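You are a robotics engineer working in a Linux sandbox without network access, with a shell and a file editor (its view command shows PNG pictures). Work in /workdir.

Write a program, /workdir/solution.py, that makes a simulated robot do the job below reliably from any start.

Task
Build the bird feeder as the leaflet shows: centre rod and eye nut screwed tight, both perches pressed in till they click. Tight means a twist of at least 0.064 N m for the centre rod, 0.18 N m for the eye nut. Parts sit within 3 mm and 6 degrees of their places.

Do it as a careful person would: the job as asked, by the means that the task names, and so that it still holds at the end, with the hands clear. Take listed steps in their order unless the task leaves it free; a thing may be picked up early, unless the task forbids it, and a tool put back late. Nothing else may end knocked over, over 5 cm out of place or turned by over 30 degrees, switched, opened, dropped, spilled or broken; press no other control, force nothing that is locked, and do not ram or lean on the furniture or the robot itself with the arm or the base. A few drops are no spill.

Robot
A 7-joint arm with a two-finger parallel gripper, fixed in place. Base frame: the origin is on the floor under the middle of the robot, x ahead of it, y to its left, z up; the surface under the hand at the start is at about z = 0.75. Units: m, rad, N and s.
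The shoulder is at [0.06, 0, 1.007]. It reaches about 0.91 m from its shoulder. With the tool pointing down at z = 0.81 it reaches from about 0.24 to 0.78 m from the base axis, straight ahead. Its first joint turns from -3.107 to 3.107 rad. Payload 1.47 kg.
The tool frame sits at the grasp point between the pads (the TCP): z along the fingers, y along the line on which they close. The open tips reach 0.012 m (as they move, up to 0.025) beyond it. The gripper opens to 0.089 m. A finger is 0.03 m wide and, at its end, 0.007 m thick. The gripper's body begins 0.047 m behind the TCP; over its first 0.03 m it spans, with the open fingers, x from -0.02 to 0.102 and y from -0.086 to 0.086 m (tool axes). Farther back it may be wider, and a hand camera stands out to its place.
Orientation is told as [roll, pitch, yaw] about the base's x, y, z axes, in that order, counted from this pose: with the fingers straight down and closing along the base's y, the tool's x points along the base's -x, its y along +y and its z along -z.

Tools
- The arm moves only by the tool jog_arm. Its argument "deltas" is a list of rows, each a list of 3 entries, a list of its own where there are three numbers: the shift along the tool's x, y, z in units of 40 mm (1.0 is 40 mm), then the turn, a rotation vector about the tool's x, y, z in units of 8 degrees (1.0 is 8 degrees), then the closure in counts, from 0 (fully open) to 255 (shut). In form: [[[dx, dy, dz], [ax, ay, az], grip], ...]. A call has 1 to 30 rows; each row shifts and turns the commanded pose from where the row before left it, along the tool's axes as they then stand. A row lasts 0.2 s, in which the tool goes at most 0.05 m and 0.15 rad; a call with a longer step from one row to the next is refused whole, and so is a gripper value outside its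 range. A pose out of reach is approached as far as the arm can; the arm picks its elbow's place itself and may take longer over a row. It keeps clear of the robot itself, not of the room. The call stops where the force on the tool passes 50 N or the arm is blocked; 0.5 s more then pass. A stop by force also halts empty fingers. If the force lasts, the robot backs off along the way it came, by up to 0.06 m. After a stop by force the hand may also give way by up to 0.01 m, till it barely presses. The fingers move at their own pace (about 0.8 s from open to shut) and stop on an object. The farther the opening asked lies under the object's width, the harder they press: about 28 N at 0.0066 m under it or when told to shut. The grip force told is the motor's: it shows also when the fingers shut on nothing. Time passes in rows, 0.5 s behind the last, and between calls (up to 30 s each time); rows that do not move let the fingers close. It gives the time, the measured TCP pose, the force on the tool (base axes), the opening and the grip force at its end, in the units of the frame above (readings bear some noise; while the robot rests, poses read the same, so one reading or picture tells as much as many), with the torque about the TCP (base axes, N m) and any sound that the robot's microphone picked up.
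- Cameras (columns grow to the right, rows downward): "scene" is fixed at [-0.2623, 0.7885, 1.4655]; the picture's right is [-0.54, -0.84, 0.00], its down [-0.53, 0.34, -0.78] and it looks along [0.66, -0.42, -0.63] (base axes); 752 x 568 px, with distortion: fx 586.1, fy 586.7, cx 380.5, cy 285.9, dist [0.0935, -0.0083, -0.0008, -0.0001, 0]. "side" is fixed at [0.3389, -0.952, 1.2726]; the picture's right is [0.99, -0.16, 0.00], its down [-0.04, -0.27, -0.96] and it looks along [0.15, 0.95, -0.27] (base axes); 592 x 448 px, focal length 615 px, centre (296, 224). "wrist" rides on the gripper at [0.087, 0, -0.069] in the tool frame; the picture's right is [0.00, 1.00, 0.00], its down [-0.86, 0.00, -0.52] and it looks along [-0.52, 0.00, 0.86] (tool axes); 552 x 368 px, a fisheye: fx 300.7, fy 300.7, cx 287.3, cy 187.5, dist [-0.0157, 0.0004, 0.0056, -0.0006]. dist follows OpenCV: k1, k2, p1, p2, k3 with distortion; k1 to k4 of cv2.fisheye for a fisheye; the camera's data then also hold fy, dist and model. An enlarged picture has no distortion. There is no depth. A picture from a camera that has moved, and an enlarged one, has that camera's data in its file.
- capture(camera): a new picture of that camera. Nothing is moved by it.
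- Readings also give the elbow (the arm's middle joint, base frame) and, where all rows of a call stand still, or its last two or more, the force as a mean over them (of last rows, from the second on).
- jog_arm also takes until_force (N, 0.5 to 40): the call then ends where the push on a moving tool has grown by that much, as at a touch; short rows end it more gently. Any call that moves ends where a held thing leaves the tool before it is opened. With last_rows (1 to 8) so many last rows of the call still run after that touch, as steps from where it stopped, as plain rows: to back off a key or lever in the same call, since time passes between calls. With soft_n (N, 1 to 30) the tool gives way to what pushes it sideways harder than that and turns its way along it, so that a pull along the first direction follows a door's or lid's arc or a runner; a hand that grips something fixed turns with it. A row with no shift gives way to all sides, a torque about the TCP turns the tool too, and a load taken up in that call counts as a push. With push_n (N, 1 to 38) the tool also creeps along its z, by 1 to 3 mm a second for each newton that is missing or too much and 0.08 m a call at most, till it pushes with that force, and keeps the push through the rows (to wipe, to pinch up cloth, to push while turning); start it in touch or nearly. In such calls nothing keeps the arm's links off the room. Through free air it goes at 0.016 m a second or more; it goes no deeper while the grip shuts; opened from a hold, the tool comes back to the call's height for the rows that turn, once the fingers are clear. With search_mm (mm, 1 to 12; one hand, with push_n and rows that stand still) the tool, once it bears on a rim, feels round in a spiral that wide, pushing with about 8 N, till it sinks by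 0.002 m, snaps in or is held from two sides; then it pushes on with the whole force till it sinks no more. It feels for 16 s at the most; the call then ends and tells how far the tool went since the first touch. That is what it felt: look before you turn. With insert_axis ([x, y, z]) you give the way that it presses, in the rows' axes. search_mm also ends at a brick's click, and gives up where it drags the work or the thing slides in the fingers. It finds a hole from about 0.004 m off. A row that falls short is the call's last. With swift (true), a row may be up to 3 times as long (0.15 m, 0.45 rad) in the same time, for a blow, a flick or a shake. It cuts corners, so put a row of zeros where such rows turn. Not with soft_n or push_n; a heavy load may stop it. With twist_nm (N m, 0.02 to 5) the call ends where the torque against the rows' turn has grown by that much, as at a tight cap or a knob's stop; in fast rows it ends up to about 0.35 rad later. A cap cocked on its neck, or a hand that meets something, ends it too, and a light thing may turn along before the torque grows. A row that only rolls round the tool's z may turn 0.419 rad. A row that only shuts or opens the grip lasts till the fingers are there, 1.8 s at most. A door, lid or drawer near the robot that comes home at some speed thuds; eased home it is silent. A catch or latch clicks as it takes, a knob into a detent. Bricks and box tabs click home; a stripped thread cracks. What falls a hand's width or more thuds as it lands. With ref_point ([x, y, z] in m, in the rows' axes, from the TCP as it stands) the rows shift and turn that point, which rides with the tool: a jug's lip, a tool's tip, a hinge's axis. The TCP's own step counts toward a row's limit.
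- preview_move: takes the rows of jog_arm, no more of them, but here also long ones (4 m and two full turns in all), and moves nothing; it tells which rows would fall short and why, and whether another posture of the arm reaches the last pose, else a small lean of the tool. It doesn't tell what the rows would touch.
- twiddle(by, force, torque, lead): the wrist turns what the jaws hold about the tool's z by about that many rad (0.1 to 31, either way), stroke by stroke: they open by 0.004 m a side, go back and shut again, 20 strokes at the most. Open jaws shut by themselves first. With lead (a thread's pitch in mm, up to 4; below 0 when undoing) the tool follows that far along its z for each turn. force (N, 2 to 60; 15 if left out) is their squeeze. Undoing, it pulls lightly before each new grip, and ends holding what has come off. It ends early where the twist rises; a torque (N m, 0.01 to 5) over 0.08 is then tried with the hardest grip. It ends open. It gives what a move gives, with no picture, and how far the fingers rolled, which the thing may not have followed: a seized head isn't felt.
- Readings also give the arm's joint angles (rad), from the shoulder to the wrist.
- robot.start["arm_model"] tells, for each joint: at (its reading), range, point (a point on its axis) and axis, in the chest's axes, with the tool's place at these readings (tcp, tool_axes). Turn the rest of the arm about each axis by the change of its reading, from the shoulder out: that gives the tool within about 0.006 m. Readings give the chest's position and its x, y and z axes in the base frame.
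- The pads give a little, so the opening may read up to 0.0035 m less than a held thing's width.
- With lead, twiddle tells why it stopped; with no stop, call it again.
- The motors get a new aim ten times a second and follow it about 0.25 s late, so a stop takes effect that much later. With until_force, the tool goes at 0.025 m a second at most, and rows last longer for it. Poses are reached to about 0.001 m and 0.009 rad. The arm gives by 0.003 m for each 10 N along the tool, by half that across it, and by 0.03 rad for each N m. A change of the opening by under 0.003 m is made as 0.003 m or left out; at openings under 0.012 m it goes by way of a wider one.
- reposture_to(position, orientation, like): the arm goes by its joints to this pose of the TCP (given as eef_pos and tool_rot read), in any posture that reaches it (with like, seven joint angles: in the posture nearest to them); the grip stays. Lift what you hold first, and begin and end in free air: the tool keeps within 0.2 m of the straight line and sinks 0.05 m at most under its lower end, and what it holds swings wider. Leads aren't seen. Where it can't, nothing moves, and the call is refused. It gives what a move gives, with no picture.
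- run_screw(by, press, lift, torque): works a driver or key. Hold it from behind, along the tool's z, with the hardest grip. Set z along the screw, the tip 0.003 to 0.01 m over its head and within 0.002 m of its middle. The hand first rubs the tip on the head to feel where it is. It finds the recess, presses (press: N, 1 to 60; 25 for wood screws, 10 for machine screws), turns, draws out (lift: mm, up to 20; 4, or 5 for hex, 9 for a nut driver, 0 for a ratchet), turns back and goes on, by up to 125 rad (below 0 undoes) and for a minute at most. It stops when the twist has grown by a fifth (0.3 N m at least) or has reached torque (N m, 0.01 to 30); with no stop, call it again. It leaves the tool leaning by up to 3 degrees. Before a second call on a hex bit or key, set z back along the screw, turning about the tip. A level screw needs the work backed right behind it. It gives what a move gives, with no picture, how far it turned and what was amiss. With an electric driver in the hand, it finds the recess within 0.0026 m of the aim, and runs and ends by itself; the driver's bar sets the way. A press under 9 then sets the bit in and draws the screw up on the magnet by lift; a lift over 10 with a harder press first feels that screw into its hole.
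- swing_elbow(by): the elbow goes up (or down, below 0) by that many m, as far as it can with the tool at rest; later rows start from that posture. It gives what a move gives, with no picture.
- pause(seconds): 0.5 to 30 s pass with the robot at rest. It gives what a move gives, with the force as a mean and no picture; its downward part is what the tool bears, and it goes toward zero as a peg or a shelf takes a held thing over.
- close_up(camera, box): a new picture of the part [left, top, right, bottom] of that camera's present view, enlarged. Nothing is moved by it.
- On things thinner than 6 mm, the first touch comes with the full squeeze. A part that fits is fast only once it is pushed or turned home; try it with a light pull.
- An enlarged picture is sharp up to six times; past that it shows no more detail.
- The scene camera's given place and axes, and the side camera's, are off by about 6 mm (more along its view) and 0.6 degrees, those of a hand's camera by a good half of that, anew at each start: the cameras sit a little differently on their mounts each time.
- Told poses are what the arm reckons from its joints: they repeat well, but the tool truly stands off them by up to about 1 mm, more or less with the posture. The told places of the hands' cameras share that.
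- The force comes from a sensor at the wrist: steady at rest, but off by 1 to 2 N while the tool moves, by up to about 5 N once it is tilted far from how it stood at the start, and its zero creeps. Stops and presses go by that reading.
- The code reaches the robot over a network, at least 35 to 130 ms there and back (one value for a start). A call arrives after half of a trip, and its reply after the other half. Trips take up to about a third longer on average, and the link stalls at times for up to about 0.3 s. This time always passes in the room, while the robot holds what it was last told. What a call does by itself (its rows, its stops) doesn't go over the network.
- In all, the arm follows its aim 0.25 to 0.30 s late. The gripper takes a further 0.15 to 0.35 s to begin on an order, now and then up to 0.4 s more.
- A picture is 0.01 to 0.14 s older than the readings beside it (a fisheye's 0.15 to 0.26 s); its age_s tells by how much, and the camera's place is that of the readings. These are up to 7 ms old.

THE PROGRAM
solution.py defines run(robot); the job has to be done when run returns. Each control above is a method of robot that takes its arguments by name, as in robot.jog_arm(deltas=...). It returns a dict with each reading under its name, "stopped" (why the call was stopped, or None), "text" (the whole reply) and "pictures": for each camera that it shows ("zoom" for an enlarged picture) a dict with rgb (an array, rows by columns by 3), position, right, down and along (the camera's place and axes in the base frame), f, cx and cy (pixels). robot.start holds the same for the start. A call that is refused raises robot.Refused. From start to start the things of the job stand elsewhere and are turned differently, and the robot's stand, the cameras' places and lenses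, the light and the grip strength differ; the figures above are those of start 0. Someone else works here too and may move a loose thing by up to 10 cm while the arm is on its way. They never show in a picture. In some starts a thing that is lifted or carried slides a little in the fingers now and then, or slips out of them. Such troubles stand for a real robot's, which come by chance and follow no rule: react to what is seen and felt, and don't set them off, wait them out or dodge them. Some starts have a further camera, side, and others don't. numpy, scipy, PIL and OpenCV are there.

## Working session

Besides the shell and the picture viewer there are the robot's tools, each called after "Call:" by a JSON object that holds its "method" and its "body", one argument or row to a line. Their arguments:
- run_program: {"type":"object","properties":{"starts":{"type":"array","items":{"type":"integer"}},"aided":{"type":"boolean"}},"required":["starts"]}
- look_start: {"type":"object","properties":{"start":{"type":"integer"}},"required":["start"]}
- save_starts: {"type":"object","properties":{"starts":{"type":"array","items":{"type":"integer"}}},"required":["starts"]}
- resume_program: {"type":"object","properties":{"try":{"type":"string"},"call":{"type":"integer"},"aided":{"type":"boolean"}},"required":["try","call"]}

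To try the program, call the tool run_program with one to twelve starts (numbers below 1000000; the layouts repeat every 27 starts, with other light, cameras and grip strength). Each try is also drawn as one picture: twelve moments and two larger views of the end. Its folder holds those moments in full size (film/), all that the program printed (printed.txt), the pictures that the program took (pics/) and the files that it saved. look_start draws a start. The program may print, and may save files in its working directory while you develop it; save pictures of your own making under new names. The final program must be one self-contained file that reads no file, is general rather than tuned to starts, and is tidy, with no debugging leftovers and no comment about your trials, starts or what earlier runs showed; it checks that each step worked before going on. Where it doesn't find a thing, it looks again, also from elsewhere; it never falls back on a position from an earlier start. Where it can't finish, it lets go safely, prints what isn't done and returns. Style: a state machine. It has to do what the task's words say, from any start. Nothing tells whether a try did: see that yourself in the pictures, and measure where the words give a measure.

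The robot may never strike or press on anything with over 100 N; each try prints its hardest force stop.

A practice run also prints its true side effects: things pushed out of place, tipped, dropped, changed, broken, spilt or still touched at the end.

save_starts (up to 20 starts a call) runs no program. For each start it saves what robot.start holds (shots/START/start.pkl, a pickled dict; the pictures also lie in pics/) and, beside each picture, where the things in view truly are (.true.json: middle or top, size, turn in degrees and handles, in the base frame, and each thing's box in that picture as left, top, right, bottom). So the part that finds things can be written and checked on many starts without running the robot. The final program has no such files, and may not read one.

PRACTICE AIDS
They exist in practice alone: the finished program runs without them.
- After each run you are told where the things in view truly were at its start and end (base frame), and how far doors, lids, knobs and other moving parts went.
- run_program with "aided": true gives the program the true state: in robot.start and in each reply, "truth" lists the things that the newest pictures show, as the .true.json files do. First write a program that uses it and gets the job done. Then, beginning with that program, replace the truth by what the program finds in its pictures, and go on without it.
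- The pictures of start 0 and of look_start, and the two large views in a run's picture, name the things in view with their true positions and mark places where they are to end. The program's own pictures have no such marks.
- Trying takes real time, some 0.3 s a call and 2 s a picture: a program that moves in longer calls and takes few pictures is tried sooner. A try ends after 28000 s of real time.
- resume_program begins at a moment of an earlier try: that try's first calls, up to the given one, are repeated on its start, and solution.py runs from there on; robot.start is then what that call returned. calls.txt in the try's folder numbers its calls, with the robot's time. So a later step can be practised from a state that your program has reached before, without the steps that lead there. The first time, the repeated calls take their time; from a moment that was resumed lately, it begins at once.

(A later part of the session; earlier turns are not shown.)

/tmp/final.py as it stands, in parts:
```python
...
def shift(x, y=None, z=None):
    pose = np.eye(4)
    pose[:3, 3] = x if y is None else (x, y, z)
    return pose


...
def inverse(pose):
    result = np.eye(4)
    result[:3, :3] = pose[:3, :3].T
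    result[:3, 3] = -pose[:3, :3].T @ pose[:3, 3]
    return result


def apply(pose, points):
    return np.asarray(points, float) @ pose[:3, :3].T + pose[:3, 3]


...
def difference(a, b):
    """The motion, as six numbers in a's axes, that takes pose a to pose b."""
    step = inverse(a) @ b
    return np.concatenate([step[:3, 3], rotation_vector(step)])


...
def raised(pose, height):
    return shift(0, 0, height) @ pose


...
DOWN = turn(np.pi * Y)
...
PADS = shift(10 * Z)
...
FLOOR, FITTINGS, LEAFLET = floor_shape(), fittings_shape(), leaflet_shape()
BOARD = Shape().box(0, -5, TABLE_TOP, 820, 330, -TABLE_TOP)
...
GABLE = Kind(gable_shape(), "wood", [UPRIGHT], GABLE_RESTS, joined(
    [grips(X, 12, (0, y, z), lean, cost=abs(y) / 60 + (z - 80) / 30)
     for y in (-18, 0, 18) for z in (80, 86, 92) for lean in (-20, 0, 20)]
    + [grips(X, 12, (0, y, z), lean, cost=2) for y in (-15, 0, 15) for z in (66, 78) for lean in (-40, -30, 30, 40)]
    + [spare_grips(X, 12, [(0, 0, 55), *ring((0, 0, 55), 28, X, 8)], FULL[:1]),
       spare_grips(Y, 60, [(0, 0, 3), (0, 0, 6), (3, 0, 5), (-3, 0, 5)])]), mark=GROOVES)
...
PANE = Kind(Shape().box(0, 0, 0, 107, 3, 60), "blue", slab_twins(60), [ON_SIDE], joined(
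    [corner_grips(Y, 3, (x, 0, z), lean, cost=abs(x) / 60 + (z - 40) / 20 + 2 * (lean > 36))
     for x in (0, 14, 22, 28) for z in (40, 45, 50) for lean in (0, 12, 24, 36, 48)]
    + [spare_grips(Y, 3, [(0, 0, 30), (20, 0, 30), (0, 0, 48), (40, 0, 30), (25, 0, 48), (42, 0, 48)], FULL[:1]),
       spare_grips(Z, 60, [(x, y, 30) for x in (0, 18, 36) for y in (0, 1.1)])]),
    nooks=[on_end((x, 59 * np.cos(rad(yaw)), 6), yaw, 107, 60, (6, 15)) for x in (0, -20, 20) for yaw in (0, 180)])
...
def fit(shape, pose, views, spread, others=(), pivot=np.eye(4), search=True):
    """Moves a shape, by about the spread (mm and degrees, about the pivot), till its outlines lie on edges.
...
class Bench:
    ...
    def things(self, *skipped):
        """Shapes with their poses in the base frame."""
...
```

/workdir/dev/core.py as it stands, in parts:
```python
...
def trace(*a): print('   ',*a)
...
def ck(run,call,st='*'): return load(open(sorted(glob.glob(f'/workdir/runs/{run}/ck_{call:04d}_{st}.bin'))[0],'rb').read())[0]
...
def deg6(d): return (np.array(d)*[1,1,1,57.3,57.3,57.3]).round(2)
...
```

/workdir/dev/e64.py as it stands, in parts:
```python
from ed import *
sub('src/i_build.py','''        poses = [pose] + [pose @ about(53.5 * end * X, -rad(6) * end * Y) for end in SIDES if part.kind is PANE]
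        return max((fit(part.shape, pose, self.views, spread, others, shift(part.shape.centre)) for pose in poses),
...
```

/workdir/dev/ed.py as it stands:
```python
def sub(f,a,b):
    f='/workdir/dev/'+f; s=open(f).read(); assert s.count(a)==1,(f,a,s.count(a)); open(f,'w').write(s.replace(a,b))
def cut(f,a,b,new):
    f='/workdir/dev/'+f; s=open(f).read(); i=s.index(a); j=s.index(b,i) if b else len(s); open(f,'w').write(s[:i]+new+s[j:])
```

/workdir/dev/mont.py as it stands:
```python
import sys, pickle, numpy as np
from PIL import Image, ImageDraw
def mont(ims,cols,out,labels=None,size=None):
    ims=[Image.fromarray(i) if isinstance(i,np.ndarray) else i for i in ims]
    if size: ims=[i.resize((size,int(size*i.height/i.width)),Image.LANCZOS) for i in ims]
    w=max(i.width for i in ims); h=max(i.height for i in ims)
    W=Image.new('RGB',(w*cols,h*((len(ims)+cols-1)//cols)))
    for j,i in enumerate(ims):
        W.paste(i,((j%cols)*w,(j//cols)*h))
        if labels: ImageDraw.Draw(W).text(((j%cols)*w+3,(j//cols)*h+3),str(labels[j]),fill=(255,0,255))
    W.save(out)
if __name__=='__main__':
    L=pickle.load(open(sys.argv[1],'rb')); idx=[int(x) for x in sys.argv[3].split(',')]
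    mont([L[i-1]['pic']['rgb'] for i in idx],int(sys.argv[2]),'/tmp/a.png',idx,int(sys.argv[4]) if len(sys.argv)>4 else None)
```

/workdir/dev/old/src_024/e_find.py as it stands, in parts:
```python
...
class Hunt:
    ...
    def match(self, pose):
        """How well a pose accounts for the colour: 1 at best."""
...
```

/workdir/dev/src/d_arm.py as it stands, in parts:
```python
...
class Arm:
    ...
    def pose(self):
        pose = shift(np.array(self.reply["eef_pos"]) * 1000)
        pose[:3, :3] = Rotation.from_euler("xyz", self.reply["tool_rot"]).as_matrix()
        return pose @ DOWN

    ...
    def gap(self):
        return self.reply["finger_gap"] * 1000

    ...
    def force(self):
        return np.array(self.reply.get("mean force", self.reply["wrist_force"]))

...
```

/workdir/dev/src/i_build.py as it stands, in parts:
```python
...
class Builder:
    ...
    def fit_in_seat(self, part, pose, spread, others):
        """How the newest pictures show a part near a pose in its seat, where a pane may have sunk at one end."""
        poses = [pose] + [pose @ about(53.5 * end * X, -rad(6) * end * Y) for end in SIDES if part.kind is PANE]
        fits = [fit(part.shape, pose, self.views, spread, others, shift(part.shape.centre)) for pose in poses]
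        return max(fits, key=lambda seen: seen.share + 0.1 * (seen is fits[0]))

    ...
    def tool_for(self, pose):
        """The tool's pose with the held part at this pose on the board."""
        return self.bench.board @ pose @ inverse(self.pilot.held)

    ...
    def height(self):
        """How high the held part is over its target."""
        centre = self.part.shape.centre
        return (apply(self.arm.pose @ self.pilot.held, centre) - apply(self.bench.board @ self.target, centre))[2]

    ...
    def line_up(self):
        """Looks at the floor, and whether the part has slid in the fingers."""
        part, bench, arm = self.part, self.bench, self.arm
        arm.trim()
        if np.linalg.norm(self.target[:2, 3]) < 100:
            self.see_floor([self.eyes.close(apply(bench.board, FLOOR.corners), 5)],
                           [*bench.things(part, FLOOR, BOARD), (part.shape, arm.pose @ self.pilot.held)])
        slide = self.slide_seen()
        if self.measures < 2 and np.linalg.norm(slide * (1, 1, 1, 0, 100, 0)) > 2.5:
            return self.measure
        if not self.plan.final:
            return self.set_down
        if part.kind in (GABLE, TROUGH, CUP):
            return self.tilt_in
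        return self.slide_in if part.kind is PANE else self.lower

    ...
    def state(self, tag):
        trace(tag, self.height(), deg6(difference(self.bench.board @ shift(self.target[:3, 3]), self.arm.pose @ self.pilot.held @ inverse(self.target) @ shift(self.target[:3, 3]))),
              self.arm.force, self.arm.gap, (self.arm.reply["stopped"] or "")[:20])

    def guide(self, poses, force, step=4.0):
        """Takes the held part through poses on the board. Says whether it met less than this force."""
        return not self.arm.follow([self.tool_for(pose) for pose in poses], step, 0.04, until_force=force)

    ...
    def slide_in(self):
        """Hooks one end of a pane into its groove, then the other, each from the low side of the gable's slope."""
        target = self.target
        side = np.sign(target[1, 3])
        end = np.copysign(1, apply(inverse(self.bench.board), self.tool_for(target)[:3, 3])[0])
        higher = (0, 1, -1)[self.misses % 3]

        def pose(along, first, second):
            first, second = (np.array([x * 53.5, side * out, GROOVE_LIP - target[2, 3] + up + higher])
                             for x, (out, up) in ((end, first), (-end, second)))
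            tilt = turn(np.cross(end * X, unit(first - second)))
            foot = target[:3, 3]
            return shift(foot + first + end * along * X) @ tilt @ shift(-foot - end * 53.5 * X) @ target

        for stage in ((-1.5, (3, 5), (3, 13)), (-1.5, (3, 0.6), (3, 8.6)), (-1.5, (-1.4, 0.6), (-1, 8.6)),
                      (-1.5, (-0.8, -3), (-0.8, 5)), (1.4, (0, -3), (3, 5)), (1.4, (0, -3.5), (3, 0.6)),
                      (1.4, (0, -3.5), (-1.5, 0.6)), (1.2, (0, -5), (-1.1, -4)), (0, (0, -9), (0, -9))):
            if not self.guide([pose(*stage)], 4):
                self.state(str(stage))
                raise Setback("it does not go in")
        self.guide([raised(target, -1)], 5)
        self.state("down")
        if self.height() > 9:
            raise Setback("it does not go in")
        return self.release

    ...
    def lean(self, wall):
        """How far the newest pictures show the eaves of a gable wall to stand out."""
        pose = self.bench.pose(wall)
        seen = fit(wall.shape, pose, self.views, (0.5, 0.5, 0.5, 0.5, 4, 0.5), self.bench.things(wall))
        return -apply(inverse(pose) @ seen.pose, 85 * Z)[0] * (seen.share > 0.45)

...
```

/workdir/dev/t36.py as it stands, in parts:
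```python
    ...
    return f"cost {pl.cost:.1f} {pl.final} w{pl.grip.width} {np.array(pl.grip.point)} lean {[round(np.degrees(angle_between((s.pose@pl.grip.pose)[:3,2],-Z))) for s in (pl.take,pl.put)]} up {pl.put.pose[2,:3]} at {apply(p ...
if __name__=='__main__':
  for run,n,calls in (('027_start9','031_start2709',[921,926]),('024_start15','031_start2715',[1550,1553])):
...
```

```bash
cd /workdir/dev; cat > t2.py <<'E'
from core import *
import re,ast
def replies(run):
    R={}
    for l in open(glob.glob(f'/workdir/runs/{run}/replies.txt')[0]):
        m=re.match(r'(\d+) (\w+) (\{.*?\}) (\d+) (.*)',l)
        if m and 'eef_pos' in l:
            d={}
            for f in m.group(5).split(' | '):
                if ': ' in f:
                    k,v=f.split(': ',1)
                    try: d[k]=ast.literal_eval(v)
                    except Exception: d[k]=v
            d['stop']='stopped' in l; d['rows']=int(m.group(4)); R[int(m.group(1))]=d
    return R
def P(d):
    p=shift(np.array(d['eef_pos'])*1000); p[:3,:3]=Rotation.from_euler('xyz',d['tool_rot']).as_matrix(); return p@DOWN
if __name__=='__main__':
    run=sys.argv[1]; R=replies(run)
    for c in map(int,sys.argv[2:]):
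        b=ck(run,c,'slide_in'); print('call',c,b.part.name,b.target[:3,3], 'hand x',apply(inverse(b.bench.board),b.tool_for(b.target)[:3,3]))
        for k in range(c+1,c+13):
            if k in R:
                pose=inverse(b.bench.board)@P(R[k])@b.pilot.held
                ends=apply(pose,[(53.5,0,0),(-53.5,0,0),(53.5,0,60),(-53.5,0,60)])
                ends=ends[np.argsort(ends[:,2]+ends[:,0]*1e-3)]; lo=ends[:2][np.argsort(ends[:2,0])]
                print(k,R[k]['rows'],lo.round(1).ravel(),(np.array(R[k]['wrist_force'])@b.bench.board[:3,:3]).round(1),(np.array(R[k]['moment'])@b.bench.board[:3,:3]).round(2),R[k]['finger_gap'],'STOP'*R[k]['stop'])
E
python3 t2.py 042_start5406 417 471 525 579 660; grep -n "slide_in\|down\|walls" ../runs/042_start5411/trace.txt | sed -n 1,20p | cut -c1-140
```

```text
call 417 second pane [ -0. -34.  32.] hand x [ 16.99 -34.   100.37]
418 3 [-54.6 -37.  110.8  52.  -37.2 102.7] [-0.3  0.   0.3] [-0.01 -0.09 -0.  ] 0.0027 
419 2 [-54.9 -36.9 107.   51.8 -37.1  98.9] [-0.4  0.1  0.1] [-0.01 -0.11 -0.01] 0.0027 
420 2 [-54.9 -32.6 107.3  51.8 -32.8  99.2] [-0.1 -1.1  1.5] [-0.14 -0.08 -0.02] 0.0027 
421 1 [-55.1 -33.2 103.6  51.6 -33.3  95.5] [-0.3  0.   0.2] [-0.01 -0.11 -0.01] 0.0027 
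422 1 [-52.1 -36.4 103.4  54.5 -33.8  95.3] [-0.4  0.1  0.1] [-0.02 -0.11 -0.  ] 0.0027 
423 1 [-52.3 -36.6  99.   54.6 -34.   95.1] [ 0.3 -0.1  0.3] [ 0.01 -0.03 -0.01] 0.0027 
424 2 [-51.8 -32.2  98.9  55.2 -33.8  95. ] [-0.4  0.1  0.2] [-0.02 -0.12  0.01] 0.0027 
425 1 [-52.5 -33.3  94.8  54.5 -34.   94.2] [-0.6 -0.1  0.4] [-0.01 -0.14 -0.  ] 0.0027 
426 2 [-53.8 -34.4  89.7  53.2 -34.2  89.9] [-0.4  0.6  0. ] [ 0.01 -0.09 -0.03] 0.0027 
427 15 [-53.2 -34.1  34.7  53.8 -34.2  34.7] [-0.3  0.3  0.9] [ 0.04 -0.02 -0.03] 0.0027 STOP
428 1 [-53.2 -34.4  34.6  53.8 -34.4  34.6] [-0.3  0.   0.2] [-0.01 -0.08 -0.01] 0.006 
429 5 [-52.9 -34.3  64.5  54.1 -34.3  64.5] [-0.1  0.1  0.2] [-0.03 -0.06 -0.  ] 0.006 
call 471 second pane [  0. -34.  32.] hand x [ 28.6  -34.    96.12]
472 4 [-54.3 -36.7 110.8  52.3 -36.8 102.7] [ 0.1 -0.1  0.2] [ 0.01 -0.01 -0.02] 0.0027 
473 2 [-54.4 -36.5 106.4  52.3 -36.6  98.3] [-0.1  0.1 -0.1] [-0.01 -0.02 -0.02] 0.0027 
474 2 [-54.5 -32.8 106.6  52.1 -32.9  98.5] [-0.6 -0.1  0. ] [ 0.03 -0.08 -0.02] 0.0027 
475 1 [-54.5 -32.8 103.1  52.1 -32.9  95. ] [-0.1  0.1  0.3] [-0.01 -0.04 -0.01] 0.0027 
476 1 [-51.6 -36.2 103.2  55.1 -33.6  95.1] [-0.2 -0.1  0. ] [ 0.01 -0.05 -0.01] 0.0027 
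477 1 [-52.  -36.   99.2  54.9 -33.5  94.6] [-0.1  0.   0. ] [ 0.01 -0.02 -0.02] 0.0027 
478 2 [-52.4 -32.1  98.9  54.5 -33.6  94.3] [-0.4 -0.6  0.1] [-0.   -0.04  0.03] 0.0027 
479 1 [-52.6 -32.1  94.4  54.4 -33.4  92.8] [-0.1 -0.5  0.1] [-0.01 -0.01  0.01] 0.0027 
480 2 [-54.1 -33.5  89.3  52.9 -33.9  88.6] [-0.1  0.   0.3] [ 0.01 -0.02 -0.02] 0.0027 
481 15 [-53.7 -32.8  31.6  53.3 -33.4  30.8] [ 0.6 -0.6  2.1] [-0.04  0.04 -0.02] 0.0027 
482 1 [-54.  -33.3  31.   53.  -33.7  30.3] [ 0.  -0.   0.4] [-0.    0.   -0.02] 0.006 
483 5 [-53.7 -33.1  61.6  53.3 -33.5  60.9] [-0.1 -0.1  0.1] [-0.   -0.01 -0.02] 0.006 
call 525 second pane [ -0. -34.  32.] hand x [ 28.31 -34.    96.88]
526 4 [-55.  -36.1 110.9  51.6 -36.5 102.4] [-0.1  0.   0.2] [-0.01 -0.04 -0.02] 0.0027 
527 2 [-55.  -37.7 105.9  51.7 -38.1  97.6] [-0.1 -0.4  0.1] [ 0.05 -0.01 -0.02] 0.0027 
528 2 [-54.9 -33.  105.9  51.8 -33.3  97.6] [ 0.1 -0.2 -0.1] [ 0.02 -0.01 -0.01] 0.0027 
529 1 [-55.  -33.2 102.3  51.7 -33.6  94. ] [-0.1 -0.2 -0. ] [ 0.03 -0.03 -0.01] 0.0027 
530 1 [-51.8 -36.3 102.6  54.8 -33.9  94.3] [ 0.2 -0.1 -0. ] [ 0.01  0.04 -0.02] 0.0027 
531 1 [-51.9 -36.9  98.1  55.  -34.4  94.1] [-0.1 -0.1  0.3] [ 0.04 -0.03 -0.01] 0.0027 
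532 2 [-51.6 -32.3  98.   55.3 -34.2  94. ] [-0.3 -0.3  0.1] [ 0.04 -0.05 -0.01] 0.0027 
533 1 [-52.4 -32.8  93.6  54.6 -34.4  92.6] [-0.2 -0.4  0.1] [ 0.05 -0.04 -0.02] 0.0027 
534 2 [-53.5 -34.2  88.7  53.5 -34.7  88.4] [-0.1 -0.1  0.3] [ 0.01 -0.01 -0.01] 0.0027 
535 15 [-53.3 -34.1  35.9  53.7 -34.7  35.6] [ 0.7 -0.1  0.9] [ 0.06  0.01 -0.03] 0.0027 STOP
536 1 [-53.7 -33.9  35.   53.3 -34.2  34.7] [-0.1 -0.2  0.2] [ 0.03 -0.01 -0.02] 0.0069 
537 5 [-53.7 -33.5  65.4  53.3 -33.9  65.1] [-0.2 -0.2  0.1] [ 0.02 -0.02 -0.01] 0.0069 
call 579 second pane [ -0. -34.  32.] hand x [ 28.54 -34.    96.02]
580 4 [-55.  -37.2 110.1  51.7 -37.5 102.1] [-0.1  0.   0.4] [-0.01 -0.04 -0.  ] 0.0027 
581 2 [-55.2 -37.1 106.1  51.5 -37.2  98.1] [-0.  -0.3  0.1] [ 0.04  0.01 -0.01] 0.0027 
582 2 [-55.  -32.6 105.7  51.7 -32.7  97.8] [ 0.1 -0.2 -0.1] [ 0.03 -0.   -0.01] 0.0027 
583 1 [-54.5 -32.9 102.4  52.2 -33.2  94.4] [-0.1  0.2  0.2] [-0.04 -0.03 -0.01] 0.0027 
584 1 [-51.3 -36.  103.7  55.3 -34.   95. ] [-0.1  0.1  0. ] [-0.02 -0.02 -0.01] 0.0027 
585 1 [-52.3 -35.6  98.3  54.6 -33.4  94.2] [-0.1  0.   0.3] [-0.01 -0.02  0.  ] 0.0027 
586 2 [-51.9 -32.5  97.9  55.  -34.1  93.5] [ 0.1 -0.1 -0. ] [-0.04  0.01  0.02] 0.0027 
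587 1 [-52.6 -32.1  93.5  54.4 -33.6  92.2] [-0.  -0.1  0.3] [-0.04 -0.01  0.02] 0.0027 
588 2 [-53.6 -33.2  89.   53.4 -34.   88.6] [ 0.1 -0.1  0.2] [ 0.01  0.03 -0.02] 0.0027 
589 15 [-53.7 -32.8  31.2  53.3 -33.5  30.7] [ 1.1 -0.4  1.6] [0.   0.1  0.01] 0.0027 
590 1 [-54.4 -33.3  30.1  52.6 -33.9  29.3] [ 0.  -0.   0.1] [-0.01  0.01 -0.01] 0.006 
591 5 [-54.3 -33.3  60.6  52.7 -33.8  59.8] [-0.1 -0.1  0.3] [ 0.01 -0.01 -0.01] 0.006 
call 660 second pane [ -0. -34.  32.] hand x [ 27.98 -34.    96.41]
661 4 [-54.8 -36.9 110.1  51.9 -36.8 102.4] [ 0.3 -0.1  0.1] [ 0.01  0.01 -0.01] 0.0027 
662 2 [-54.8 -36.9 105.8  52.  -36.7  98.2] [0.1 0.1 0.2] [-0.01  0.    0.  ] 0.0027 
663 2 [-54.7 -32.6 105.2  52.1 -32.4  97.6] [ 0.1 -0.3  0.3] [ 0.02  0.02 -0.01] 0.0027 
664 1 [-55.3 -33.5 102.2  51.4 -33.3  94.6] [ 0.2 -0.2  0.2] [ 0.04  0.02 -0.01] 0.0027 
665 1 [-51.9 -37.2 102.6  54.7 -34.1  94.5] [ 0.1  0.1 -0. ] [-0.01  0.01 -0.01] 0.0027 
666 1 [-52.3 -36.5  98.7  54.6 -33.5  94.1] [0.3 0.1 0.2] [-0.03  0.04 -0.01] 0.0027 
667 2 [-52.1 -32.9  98.3  54.8 -33.7  93.6] [ 0.1 -0.3  0.3] [ 0.01  0.01 -0.  ] 0.0027 
668 1 [-52.3 -32.8  93.2  54.7 -33.8  91.8] [ 0.2 -0.2 -0.1] [ 0.04  0.01 -0.01] 0.0027 
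669 2 [-54.  -33.8  88.5  53.  -34.1  88.2] [0.1 0.1 0.1] [ 0.03  0.01 -0.02] 0.0027 
670 15 [-53.4 -33.2  31.4  53.6 -33.3  30.7] [1.1 0.2 2. ] [-0.08  0.09  0.01] 0.0027 
671 1 [-52.9 -34.   29.9  54.1 -34.   30.1] [0.2 0.2 0.4] [-0.03  0.03 -0.01] 0.0075 
672 5 [-53.6 -33.8  59.7  53.4 -33.8  59.8] [ 0.2 -0.1  0.4] [ 0.01  0.04 -0.01] 0.0075 
32:    down 0.86 [-0.87  0.46  0.86 -0.15  0.13  0.12] [-0.3 -0.2 -0.3] 12.00 stopped in row 7: th
59:    down -0.14 [-0.47 -1.49 -0.14 -0.15 -0.38  0.09] [3.4 1.9 0.4] 36.00 
82:    down 0.40 [0.1  0.68 0.4  0.24 0.11 0.29] [-0.5 -0.1  1.6] 12.00 
105:    down 0.37 [-0.74 -0.41  0.37 -0.22  0.04 -0.32] [-0.1  0.6  1.1] 12.00 
124:    [294] t=482 slide_in first pane
125:    down 1.46 [ 1.15  0.08  1.46  0.44 -0.29 -0.  ] [ 0.1 -0.1  0.2] 2.90 stopped in row 15: t
130:    [312] t=505 check_walls first pane
131:    walls [0.1, 6.0]
132:    SETBACK the walls lean apart
147:    [338] t=543 slide_in first pane
148:    down -1.46 [-0.61  0.27 -1.46  0.05  0.02  0.3 ] [0.  1.3 0. ] 2.90 
153:    [357] t=567 check_walls first pane
154:    walls [-0.1, 0.4]
169:    [383] t=600 slide_in second pane
170:    down -2.03 [-0.32  0.48 -2.03  0.04  0.15  0.26] [ 0.   0.9 -1.1] 2.90 
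175:    [402] t=622 check_walls second pane
176:    walls [0.0, 1.7]
205:    [467] t=738 set_down first trough board
237:    [542] t=884 set_down first trough board
263:    [591] t=967 set_down first trough board
```

```bash
cd /workdir/runs; for d in 041* 042*; do echo -n "$d: "; grep -A12 "slide_in" $d/trace.txt | grep "down\|walls \[" | sed -E 's/ *down ([-0-9.]+) .*\] [0-9.]+ *(s?).*/d\1\2/; s/ *walls //' | tr '\n' ' '; echo; done; ls 042_start5406 | grep show_04
```

```text
041_start2724: d-1.94 [0.3, 0.1] d-0.33 [1.1, -0.3] 
041_start5400: d0.45 [-0.1, 0.2] d0.71s [0.5, -0.0] 
041_start5401: d1.49s [0.2, 0.1] d1.09s [0.7, -0.1] 
041_start5402: d1.18s [-0.0, 0.3] d0.70s [0.6, 0.1] 
041_start5403: d0.19 [0.1, 0.0] d0.19 [-0.0, -0.2] 
041_start5404: d0.59 [0.5, 0.0] d-0.14s [0.3, 0.3] 
041_start5419: d0.04s [-0.1, -0.4] d0.24 [0.2, 0.1] 
041_start5420: d-0.26 [-0.2, 0.3] d-0.13 [0.4, 0.2] 
042_start5405: d0.85s [0.2, -0.2] d0.81s [0.4, 0.2] 
042_start5406: d0.01s [-0.0, 0.1] d2.70s [6.8, 1.2] d-0.80 [3.2, 4.5] d3.77s [0.7, 6.4] d-1.05 [1.7, 2.0] d-0.97 [0.3, 0.5] 
042_start5407: d-0.69 [0.3, -0.1] d0.98s [0.7, -0.1] 
042_start5408: d-0.56 [-0.1, 0.8] d-0.72 [0.3, 2.5] 
042_start5409: d-0.17s [0.3, 0.1] d0.47 [0.2, -0.3] 
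042_start5410: d0.76s [-0.2, 0.5] d0.48s [0.7, 0.1] 
042_start5411: d1.46s [0.1, 6.0] d-1.46 [-0.1, 0.4] d-2.03 [0.0, 1.7] 
042_start5412: d-0.62 [0.1, 0.1] d0.34s [0.1, 0.3] 
show_0401_040.jpg
show_0435_041.jpg
show_0435_042.jpg
show_0435_043.jpg
show_0451_044.jpg
show_0451_045.jpg
show_0456_046.jpg
show_0463_047.jpg
show_0463_048.jpg
show_0463_049.jpg
show_0491_050.jpg
show_0491_051.jpg
show_0491_052.jpg
```

```bash
cd /workdir/dev; cat > t3.py <<'E'
from core import *
ims=[]
for run,call in (('042_start5406',435),('042_start5406',545),('042_start5411',312)):
    b=ck(run,call,'check_walls'); bench=b.bench
    for wall in [p for p in bench.parts if p.kind is GABLE]:
        pose=bench.pose(wall)
        s=fit(wall.shape,pose,b.views,(2,1,3,2,5,2),bench.things(wall))
        print(run,call,wall.name,round(s.share,2),deg6(difference(pose,s.pose)))
    pose=bench.board@b.part.place
    s=b.fit_in_seat(b.part,pose,(2,1,5,3,3,1),bench.things(b.part,FLOOR)); print('pane',s.share,deg6(difference(pose,s.pose)))
    ims.append(np.hstack([cv2.resize(v.rgb,(450,int(450*v.rgb.shape[0]/v.rgb.shape[1])))[:400] if v.rgb.shape[0]*450/v.rgb.shape[1]>=400 else np.pad(cv2.resize(v.rgb,(450,int(450*v.rgb.shape[0]/v.rgb.shape[1]))),((0,400-int(450*v.rgb.shape[0]/v.rgb.shape[1])),(0,0),(0,0))) for v in (b.views*3)[:3]]))
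cv2.imwrite('/tmp/a.png',np.vstack(ims)[...,::-1])
E
python3 t3.py
```

```text
042_start5406 435 first gable wall 0.85 [-0.21 -0.04  0.8  -0.03 -4.47  0.03]
042_start5406 435 second gable wall 0.84 [ 0.14  0.26  0.4  -0.03 -0.87 -0.23]
pane 0.9547965015764261 [ 1.06 -0.24 -0.57  0.13 -2.02  0.16]
042_start5406 545 first gable wall 0.84 [ 0.02 -0.42  0.17 -0.16 -0.51  0.  ]
042_start5406 545 second gable wall 0.74 [ 0.06  0.34  0.55  0.01 -4.38  0.1 ]
pane 0.8952305724565932 [ 0.39 -0.39  0.31  0.37 -0.74  0.03]
042_start5411 312 first gable wall 0.83 [-0.62 -0.61  0.45 -0.39  0.34  0.4 ]
042_start5411 312 second gable wall 0.83 [-0.21  0.34  1.12  0.14 -3.93  0.02]
pane 0.9746861945797305 [-0.81  0.3  -0.52  0.5   1.55 -0.15]
```

View /tmp/a.png

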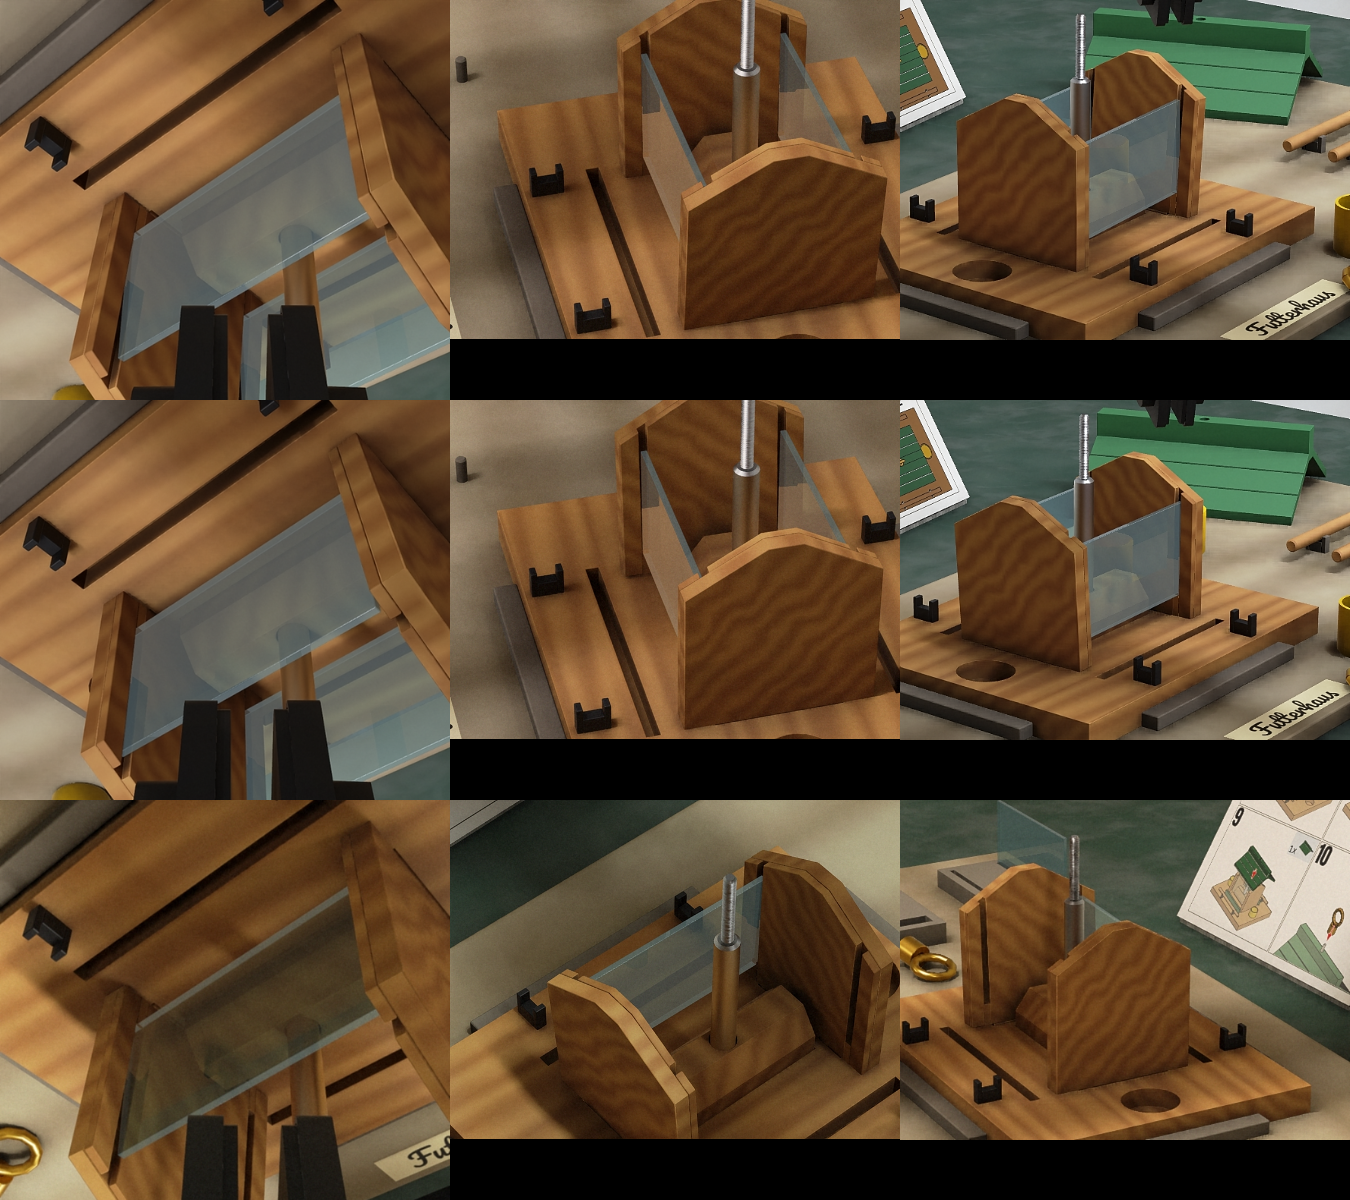

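```bash
cd /workdir/dev; cat > t4.py <<'E'
from core import *
import re
from multiprocessing import Pool
def job(a):
    run,call,walls=a
    b=ck(run,call,'slide_in'); part,bench=b.part,b.bench; tool=b.arm.pose; held=b.pilot.held
    others=bench.things(part,BOARD); pads=inverse(held)@PADS; pose=tool@held; out=[]
    for vs in (b.views,b.views[:1],b.views[1:]):
        s=fit(part.shape,pose,vs,(2,0.6,2,0.3,0.7,0.3),others,pads)
        d=apply(inverse(bench.board)@s.pose,(0,0,0))-apply(inverse(bench.board)@pose,(0,0,0))
        out.append(f'{d[0]:5.1f} {d[2]:5.1f} ({s.share:.2f})')
    return f'{run[-4:]} {call} {len(b.views)} '+' | '.join(out)+f'  aim {b.target[0,3]:4.1f} walls {walls}'
jobs=[]
for d in sorted(glob.glob('/workdir/runs/04[12]*')):
    call=None
    for l in open(d+'/trace.txt'):
        m=re.match(r'\s+\[(\d+)\] t=\d+ slide_in',l)
        if m: call=int(m.group(1))
        if l.strip().startswith('walls') and call: jobs.append((d.split('/')[-1],call,l.strip()[6:])); call=None
with Pool(4) as p: print('\n'.join(p.map(job,jobs)))
E
nproc; time python3 t4.py
```

```text
2
2724 320 3  -1.4  -0.4 (0.53) |   0.3   0.6 (0.77) |  -0.7  -0.2 (0.50)  aim  0.0 walls [0.3, 0.1]
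2724 394 3   0.7   0.6 (0.88) |  -0.2   1.1 (0.96) |   0.2   0.5 (0.85)  aim -0.0 walls [1.1, -0.3]
5400 308 3  -0.7  -0.5 (0.86) |  -0.5   0.2 (0.89) |  -0.5  -0.6 (0.84)  aim  0.0 walls [-0.1, 0.2]
5400 356 3  -1.2  -0.6 (0.90) |  -1.2  -0.5 (0.97) |  -0.7  -1.2 (0.90)  aim  0.0 walls [0.5, -0.0]
5401 345 3  -0.7  -1.3 (0.85) |   0.8  -0.2 (0.94) |  -0.9  -1.5 (0.85)  aim -0.2 walls [0.2, 0.1]
5401 408 3  -0.1  -0.2 (0.89) |   0.2   0.4 (0.97) |  -0.0  -0.3 (0.86)  aim  0.3 walls [0.7, -0.1]
5402 354 3   0.9  -1.5 (0.76) |   0.7  -0.3 (0.98) |   1.3  -1.6 (0.80)  aim -0.0 walls [-0.0, 0.3]
5402 400 3  -0.9  -0.8 (0.77) |  -1.3   0.3 (0.91) |  -0.4  -1.0 (0.89)  aim  0.0 walls [0.6, 0.1]
5403 287 3   0.5  -0.0 (0.86) |   0.6  -0.0 (0.97) |   0.5   0.0 (0.83)  aim  0.0 walls [0.1, 0.0]
5403 331 3  -0.0   0.2 (0.87) |   0.2  -0.1 (0.97) |   0.1   0.2 (0.84)  aim  0.0 walls [-0.0, -0.2]
5404 344 3  -0.2  -0.3 (0.84) |  -0.2   0.2 (0.85) |  -0.5  -0.5 (0.85)  aim -0.0 walls [0.5, 0.0]
5404 391 3   0.3   0.0 (0.91) |   0.3   0.0 (0.93) |  -0.3  -0.5 (0.91)  aim  0.0 walls [0.3, 0.3]
5419 287 3  -0.4   0.7 (0.87) |  -0.4   0.5 (0.90) |  -0.3   0.6 (0.86)  aim  0.0 walls [-0.1, -0.4]
5419 363 3  -0.3  -0.2 (0.87) |  -0.0  -0.4 (0.85) |  -0.5  -0.3 (0.88)  aim  0.5 walls [0.2, 0.1]
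5420 300 3   0.0   0.7 (0.85) |  -0.0   0.7 (0.88) |   0.1   0.4 (0.85)  aim  0.0 walls [-0.2, 0.3]
5420 345 3  -0.5  -0.2 (0.88) |  -0.2   0.5 (0.90) |  -0.7  -0.0 (0.91)  aim  0.0 walls [0.4, 0.2]
5405 337 2  -0.2  -0.8 (0.84) |   0.6   0.1 (0.86) |  -0.1  -1.2 (0.83)  aim -0.0 walls [0.2, -0.2]
5405 385 2   1.9  -0.9 (0.84) |   0.7   0.4 (0.86) |  -0.0  -0.4 (0.84)  aim  0.0 walls [0.4, 0.2]
5406 370 3  -1.0   0.7 (0.87) |   0.2   0.5 (0.92) |  -0.9   0.7 (0.85)  aim  0.0 walls [-0.0, 0.1]
5406 417 3   0.3   0.1 (0.91) |   0.8   0.1 (0.92) |   0.4   0.1 (0.91)  aim -0.0 walls [6.8, 1.2]
5406 471 3  -1.3   1.3 (0.85) |  -1.8   1.3 (0.91) |  -1.2   1.4 (0.89)  aim  0.0 walls [3.2, 4.5]
5406 525 3  -1.2   0.3 (0.86) |  -1.7   1.0 (0.90) |  -1.2   0.4 (0.90)  aim -0.0 walls [0.7, 6.4]
5406 579 3  -0.4   0.8 (0.86) |  -1.0   1.2 (0.90) |  -0.3   0.9 (0.90)  aim -0.0 walls [1.7, 2.0]
5406 660 3  -1.3   0.9 (0.90) |   0.6  -0.5 (0.85) |  -1.2   1.0 (0.91)  aim -0.0 walls [0.3, 0.5]
5407 295 3   0.3   0.6 (0.89) |  -0.2   0.8 (0.96) |   0.4   0.7 (0.87)  aim -0.0 walls [0.3, -0.1]
5407 343 3   0.1  -1.1 (0.90) |  -0.2  -0.4 (0.96) |   0.2  -1.0 (0.88)  aim  0.0 walls [0.7, -0.1]
5408 323 3   0.1   2.6 (0.90) |   0.9   0.2 (0.92) |   0.2   2.6 (0.87)  aim -0.1 walls [-0.1, 0.8]
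5408 385 3  -0.9   0.9 (0.91) |   0.5   0.8 (0.92) |  -0.9   0.8 (0.90)  aim  0.5 walls [0.3, 2.5]
5409 296 3   0.1   0.2 (0.83) |   0.6   0.3 (0.83) |   0.2   0.1 (0.84)  aim  0.0 walls [0.3, 0.1]
5409 341 3   0.6  -0.5 (0.85) |   0.7  -0.4 (0.83) |   0.4  -0.2 (0.86)  aim  0.0 walls [0.2, -0.3]
5410 292 3  -0.8  -0.6 (0.83) |  -0.8  -0.2 (0.91) |  -0.8  -0.6 (0.83)  aim -0.0 walls [-0.2, 0.5]
5410 339 3   0.5  -0.6 (0.89) |   0.2   0.3 (0.93) |   0.5  -0.6 (0.89)  aim  0.0 walls [0.7, 0.1]
5411 294 3  -2.6  -0.4 (0.85) |  -2.9  -0.5 (0.82) |  -2.9  -0.1 (0.86)  aim  0.0 walls [0.1, 6.0]
5411 338 3   1.5   2.0 (0.85) |  -0.2   0.4 (0.75) |   1.3   2.2 (0.87)  aim  0.0 walls [-0.1, 0.4]
5411 383 3  -1.2  -0.9 (0.49) |  -0.5   0.1 (0.68) |  -1.8  -0.3 (0.47)  aim -0.0 walls [0.0, 1.7]
5412 328 3  -1.0   0.8 (0.90) |   0.1   0.6 (0.89) |  -1.1   1.1 (0.91)  aim  0.0 walls [0.1, 0.1]
5412 373 3  -0.1  -0.9 (0.86) |  -0.1   0.5 (0.89) |   0.2  -0.2 (0.92)  aim -0.0 walls [0.1, 0.3]
real	0m7.442s
user	0m12.648s
sys	0m0.654s
```

```bash
cd /workdir/runs; for c in 427 535 380; do grep -E "^$c " 042_start5406/replies.txt | sed 's/.*chest axes[^|]*|//' | cut -c1-400; done; grep -E "^304 " 042_start5411/replies.txt | sed 's/.*chest axes[^|]*|//' | cut -c1-400; echo; grep -E "stopped" 042_start5411/replies.txt | grep -v "grown\|touch" | cut -c1-60,330-900 | head; cd ../dev; python3 t2.py 042_start5411 294
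```

```text
 stopped in row 15: the force on the tool changed by as much as was asked; the commanded pose now lies on the row's line, as far along as the tool got
 stopped in row 15: the force on the tool changed by as much as was asked; the commanded pose now lies on the row's line, as far along as the tool got
 stopped in row 15: the force on the tool changed by as much as was asked; the commanded pose now lies on the row's line, as far along as the tool got
 stopped in row 15: the force on the tool changed by as much as was asked; the commanded pose now lies on the row's line, as far along as the tool got

24 jog_arm {'until_force': 2} 29 clock: 40.3 | eef_pos: [0.4a turn about the tool's z of: [0.175, -6.283] | chest position: [-0.0001, -0.0002, 1.0069] | chest axes: [[1.0, 0.0, 0.0], [0.0, 1.0, 0.0], [0.0, 0.0, 1.0]] | stopped in row 17: the force on the tool changed by as much as was asked; the commanded pose now lies on the row's line, as far along as the tool got
79 jog_arm {'until_force': 5} 7 clock: 139.5 | eef_pos: [0.4low a turn about the tool's z of: [4.712, -1.396] | chest position: [-0.0001, -0.0002, 1.0069] | chest axes: [[1.0, 0.0, 0.0], [0.0, 1.0, 0.0], [0.0, 0.0, 1.0]] | stopped in row 7: the force on the tool changed by as much as was asked; the commanded pose now lies on the row's line, as far along as the tool got
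127 jog_arm {'twist_nm': 0.0624} 16 clock: 255.7 | eef_pos: allow a turn about the tool's z of: [1.571, -4.538] | chest position: [-0.0001, -0.0002, 1.0069] | chest axes: [[1.0, 0.0, 0.0], [0.0, 1.0, 0.0], [0.0, 0.0, 1.0]] | stopped in row 16: the torque grew by the amount asked; the commanded pose is now the measured one
304 jog_arm {'until_force': 5} 15 clock: 496.4 | eef_pos: [0allow a turn about the tool's z of: [4.712, -2.094] | chest position: [-0.0001, -0.0002, 1.0069] | chest axes: [[1.0, 0.0, 0.0], [0.0, 1.0, 0.0001], [0.0, -0.0001, 1.0]] | stopped in row 15: the force on the tool changed by as much as was asked; the commanded pose now lies on the row's line, as far along as the tool got
425 jog_arm {} 15 clock: 663.5 | eef_pos: [0.4528, 0.2208, 0the tool's z of: [1.396, -4.712] | chest position: [-0.0001, -0.0002, 1.0069] | chest axes: [[1.0, 0.0001, 0.0], [-0.0001, 1.0, 0.0], [0.0, 0.0, 1.0]] | heard: thud | stopped in row 9: the held thing left the tool; the commanded pose is now the measured one
469 jog_arm {'until_force': 2.5} 24 clock: 743.2 | eef_pos: nts allow a turn about the tool's z of: [2.094, -4.014] | chest position: [-0.0001, -0.0002, 1.0069] | chest axes: [[1.0, 0.0, 0.0], [0.0, 1.0, 0.0], [0.0, 0.0, 1.0]] | stopped in row 15: the force on the tool changed by as much as was asked; the commanded pose now lies on the row's line, as far along as the tool got
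471 jog_arm {'until_force': 2.5} 19 clock: 747.0 | eef_pos: oints allow a turn about the tool's z of: [2.094, -4.014] | chest position: [-0.0001, -0.0002, 1.0069] | chest axes: [[1.0, 0.0, 0.0], [0.0, 1.0, 0.0], [0.0, 0.0, 1.0]] | stopped in row 10: the force on the tool changed by as much as was asked; the commanded pose now lies on the row's line, as far along as the tool got
473 jog_arm {'until_force': 2.5} 19 clock: 750.7 | eef_pos: ts allow a turn about the tool's z of: [2.094, -4.014] | chest position: [-0.0001, -0.0002, 1.0069] | chest axes: [[1.0, 0.0, 0.0], [0.0, 1.0, 0.0], [0.0, 0.0, 1.0]] | stopped in row 9: the force on the tool changed by as much as was asked; the commanded pose now lies on the row's line, as far along as the tool got
475 jog_arm {'until_force': 2.5} 20 clock: 754.5 | eef_pos: joints allow a turn about the tool's z of: [2.094, -4.014] | chest position: [-0.0001, -0.0002, 1.0069] | chest axes: [[1.0, 0.0, 0.0], [0.0, 1.0, 0.0], [0.0, 0.0, 1.0]] | stopped in row 11: the force on the tool changed by as much as was asked; the commanded pose now lies on the row's line, as far along as the tool got
477 jog_arm {'until_force': 2.5} 20 clock: 758.3 | eef_pos: ts allow a turn about the tool's z of: [2.094, -4.014] | chest position: [-0.0001, -0.0002, 1.0069] | chest axes: [[1.0, 0.0, 0.0], [0.0, 1.0, 0.0], [0.0, 0.0, 1.0]] | stopped in row 10: the force on the tool changed by as much as was asked; the commanded pose now lies on the row's line, as far along as the tool got
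call 294 first pane [ 0. 34. 32.] hand x [-28.53  34.    95.76]
295 3 [-52.1  37.5 102.5  54.5  37.3 111.1] [-0.4  0.8 -1.8] [-0.12 -0.06 -0.01] 0.0029 
296 2 [-51.8  37.6  98.3  54.8  37.4 106.6] [-0.5  0.9 -1.5] [-0.13 -0.08 -0.01] 0.0029 
297 2 [-51.9  33.   98.7  54.8  33.7 107. ] [-0.2  1.1 -1.4] [-0.12 -0.05 -0.01] 0.0029 
298 1 [-51.6  33.   94.3  55.1  32.8 102.6] [-0.7  0.8 -1.4] [-0.13 -0.12 -0.01] 0.0029 
299 1 [-54.8  34.1  94.6  51.8  36.7 102.9] [-0.7  0.7 -1.3] [-0.1  -0.13 -0.01] 0.0029 
300 1 [-54.3  34.2  94.4  52.6  36.9  98.2] [-0.5  0.6 -1.4] [-0.11 -0.08 -0.  ] 0.0029 
301 2 [-55.3  33.8  94.4  51.7  32.9  98.2] [-0.   0.7 -1.5] [-0.11 -0.01 -0.  ] 0.0029 
302 1 [-54.5  33.3  92.6  52.5  32.5  93.6] [ 0.1  0.4 -1.6] [-0.06  0.01 -0.  ] 0.0029 
303 2 [-52.7  34.6  88.2  54.3  34.6  88.7] [-0.7  0.4 -1.2] [-0.15 -0.11  0.01] 0.0029 
304 15 [-52.4  34.1  33.2  54.6  34.1  33.7] [0.1 0.  0.2] [-0.15 -0.16  0.01] 0.0029 STOP
305 1 [-52.9  34.   33.4  54.1  34.2  34. ] [-0.4  0.8 -1. ] [-0.11 -0.06 -0.01] 0.006 
306 5 [-52.9  33.9  63.2  54.1  34.1  63.8] [-0.9  1.2 -1. ] [-0.18 -0.13 -0.  ] 0.006 
```

```bash
cd /workdir/dev; cat mk.py; sed -n '/^def run/,$p' harness.py
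```

```text
#!/usr/bin/env python
"""mk.py [--resume run:call[:state]] [--stop expr] [--start state] [extra.py ...] -> dev solution.py"""
import argparse,glob,base64,py_compile
ap=argparse.ArgumentParser(); ap.add_argument('--resume'); ap.add_argument('--stop',default=''); ap.add_argument('--start',default=''); ap.add_argument('extra',nargs='*'); a=ap.parse_args()
s=''.join(open(f).read() for f in sorted(glob.glob('/workdir/dev/src/*.py')))+open('/workdir/dev/harness.py').read()+''.join(open(f).read() for f in a.extra)
r=''
if a.resume:
    run,call,*st=a.resume.split(':'); f=sorted(glob.glob(f'/workdir/runs/{run}/ck_{int(call):04d}_{st[0] if st else "*"}.bin')); print(f); r=base64.b64encode(open(f[0],'rb').read()).decode()
open('/workdir/solution.py','w').write(s+f'\nSTOP={a.stop!r}\nSTART={a.start!r}\nRESUME={r!r}\n'); py_compile.compile('/workdir/solution.py',doraise=True)
def run(robot):
    DEV["robot"] = Proxy(robot)
    if RESUME:
        b, name, DEV["calls"] = load(base64.b64decode(RESUME)); state = getattr(b, START or name)
        for part, fresh in zip(b.bench.parts, kit()): part.rim, part.release = fresh.rim, fresh.release
        if "patch" in globals(): patch(b)
    else:
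        b = Builder(DEV["robot"]); state = b.find_board
    try:
        b.work(state)
    except SystemExit: pass
    except Exception: trace(traceback.format_exc()[-1200:]); print("CRASH")
    trace("end", b.arm.reply["clock"])
```

```bash
cd /workdir/dev; cat > e1.py <<'E'
from ed import *
sub('src/i_build.py','''        target = self.target
        side = np.sign(target[1, 3])
''','''        target, lying = self.target, self.arm.pose @ self.pilot.held
        seen = fit(PANE.shape, lying, self.views[:1], (2, 0.6, 2, 0.3, 0.7, 0.3), (), inverse(self.pilot.held) @ PADS)
        trace("lengthwise", seen.share, deg6(difference(lying, seen.pose)))
        self.pilot.held = self.pilot.held @ shift(difference(lying, seen.pose)[:3] * X * (seen.share > 0.7))
        side = np.sign(target[1, 3])
''')
sub('src/i_build.py','''        self.guide([raised(target, -1)], 5)
        self.state("down")
        if self.height() > 9:
''','''        self.last_drop()
        self.state("down")
        if self.height() > 25:
''')
E
cp src/i_build.py /tmp/i_build_before.py; python3 e1.py; cat > x_exp.py <<'E'
TRIALS=[(2,20),(-2,20),(2.8,20),(-2.8,20),(2,11),(-2,11),(2.8,11),(-2.8,11),(0,2),(2,2),(-2,2),(2.8,2),(-2.8,2)]
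def last_drop(self):
    off,h=TRIALS[0]
    self.guide([shift(off,0,45)@self.target,shift(off,0,h)@self.target],5)
Builder.last_drop=last_drop
def check_walls(self):
    leans=[round(float(self.lean(w)),1) for w in self.bench.parts if w.kind is GABLE]
    pose=self.bench.board@self.part.place
    s=self.fit_in_seat(self.part,pose,(2,1,5,3,3,1),self.bench.things(self.part,FLOOR))
    print(TRIALS.pop(0),leans,deg6(difference(pose,s.pose)))
    if not TRIALS: raise SystemExit
    self.part.fitted=self.part.fast=False; self.tries=self.misses=0; self.part.fumbled=[]
    return self.locate
Builder.check_walls=check_walls
E
./mk.py --resume 042_start5406:417:slide_in x_exp.py
```

```text
['/workdir/runs/042_start5406/ck_0417_slide_in.bin']
```

Call:
{"method": "resume_program", "body": {
  "try": "042_start5406",
  "call": 417
}}

```text
start 5406: the program ran to its end; ended at 2702 s after 1228 calls; force stops 0; side effects: none; picture: runs/043_start5406/film.png
truly, at the start (base frame, m): seed wedge middle [0.011, 0.601, 0.78], turned -2.0 degrees; gable wall middle [0.124, 0.654, 0.82], turned -45.0 degrees; clear pane middle [0.218, 0.692, 0.796], turned -45.0 degrees; trough board middle [0.484, 0.117, 0.78], turned -45.0 degrees; seed cup middle [0.35, 0.251, 0.778], turned 132.0 degrees; gable wall middle [0.18, 0.597, 0.82], turned 135.0 degrees; clear pane middle [0.246, 0.72, 0.796], turned -45.0 degrees; trough board middle [0.513, 0.145, 0.78], turned -45.0 degrees; seed cup middle [0.553, 0.33, 0.778], turned 31.0 degrees; feeder roof middle [0.694, 0.287, 0.79], turned 65.0 degrees; centre rod middle [0.17, 0.474, 0.835], turned -45.0 degrees; perch middle [0.555, 0.173, 0.775], turned -45.0 degrees; perch middle [0.581, 0.199, 0.775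], turned -45.0 degrees; eye nut middle [0.285, 0.262, 0.764], turned 93.0 degrees; feeder floor middle [0.368, 0.424, 0.778], turned -45.0 degrees; feeder project board middle [0.364, 0.421, 0.764], turned -45.0 degrees
truly, at the end (base frame, m): seed wedge middle [0.367, 0.424, 0.786], turned 135.0 degrees; gable wall middle [0.324, 0.466, 0.823], turned -45.0 degrees; clear pane middle [0.389, 0.448, 0.817], turned 135.0 degrees; trough board middle [0.484, 0.117, 0.78], turned -45.0 degrees; seed cup middle [0.35, 0.251, 0.778], turned 132.0 degrees; gable wall middle [0.409, 0.382, 0.823], turned 135.0 degrees; clear pane middle [0.342, 0.399, 0.82], turned 135.0 degrees; trough board middle [0.513, 0.145, 0.78], turned -45.0 degrees; seed cup middle [0.553, 0.33, 0.778], turned 31.0 degrees; feeder roof middle [0.694, 0.287, 0.79], turned 65.0 degrees; centre rod middle [0.367, 0.424, 0.842], turned -45.0 degrees; perch middle [0.555, 0.173, 0.775], turned -45.0 degrees; perch middle [0.581, 0.199, 0.775], turned -45.0 degrees; eye nut middle [0.285, 0.262, 0.764], turned 93.0 degrees; feeder floor middle [0.367, 0.424, 0.778], turned -45.0 degrees; feeder project board middle [0.364, 0.421, 0.764], turned -45.0 degrees
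(2, 20) [6.5, 0.3] [ 0.97 -0.28 -0.48  0.15 -1.85 -0.36]
Second pane: it does not sit in its place.
Second pane: it does not sit in its place.
Second pane: it does not sit in its place.
(-2, 20) [6.6, 6.3] [ 0.31  0.25 -0.37  0.27 -0.6  -0.03]
Second pane: it does not sit in its place.
Second pane: it does not sit in its place.
Second pane: it does not sit in its place.
Second pane: it does not sit in its place.
Second pane: it does not sit in its place.
Second pane: it does not sit in its place.
Second pane: it does not sit in its place.
Second pane: it does not sit in its place.
Second pane: it does not sit in its place.
Second pane: it does not sit in its place.
Second pane: it is not where it was.
Second pane: it does not sit in its place.
Second pane: it does not sit in its place.
Second pane: it does not sit in its place.
Second pane: it does not sit in its place.
Second pane: it does not come to its place.
Second pane: given up.
Not done: second pane, first trough board, second trough board, first seed cup, second seed cup, first perch, second perch, roof, eye nut.
```

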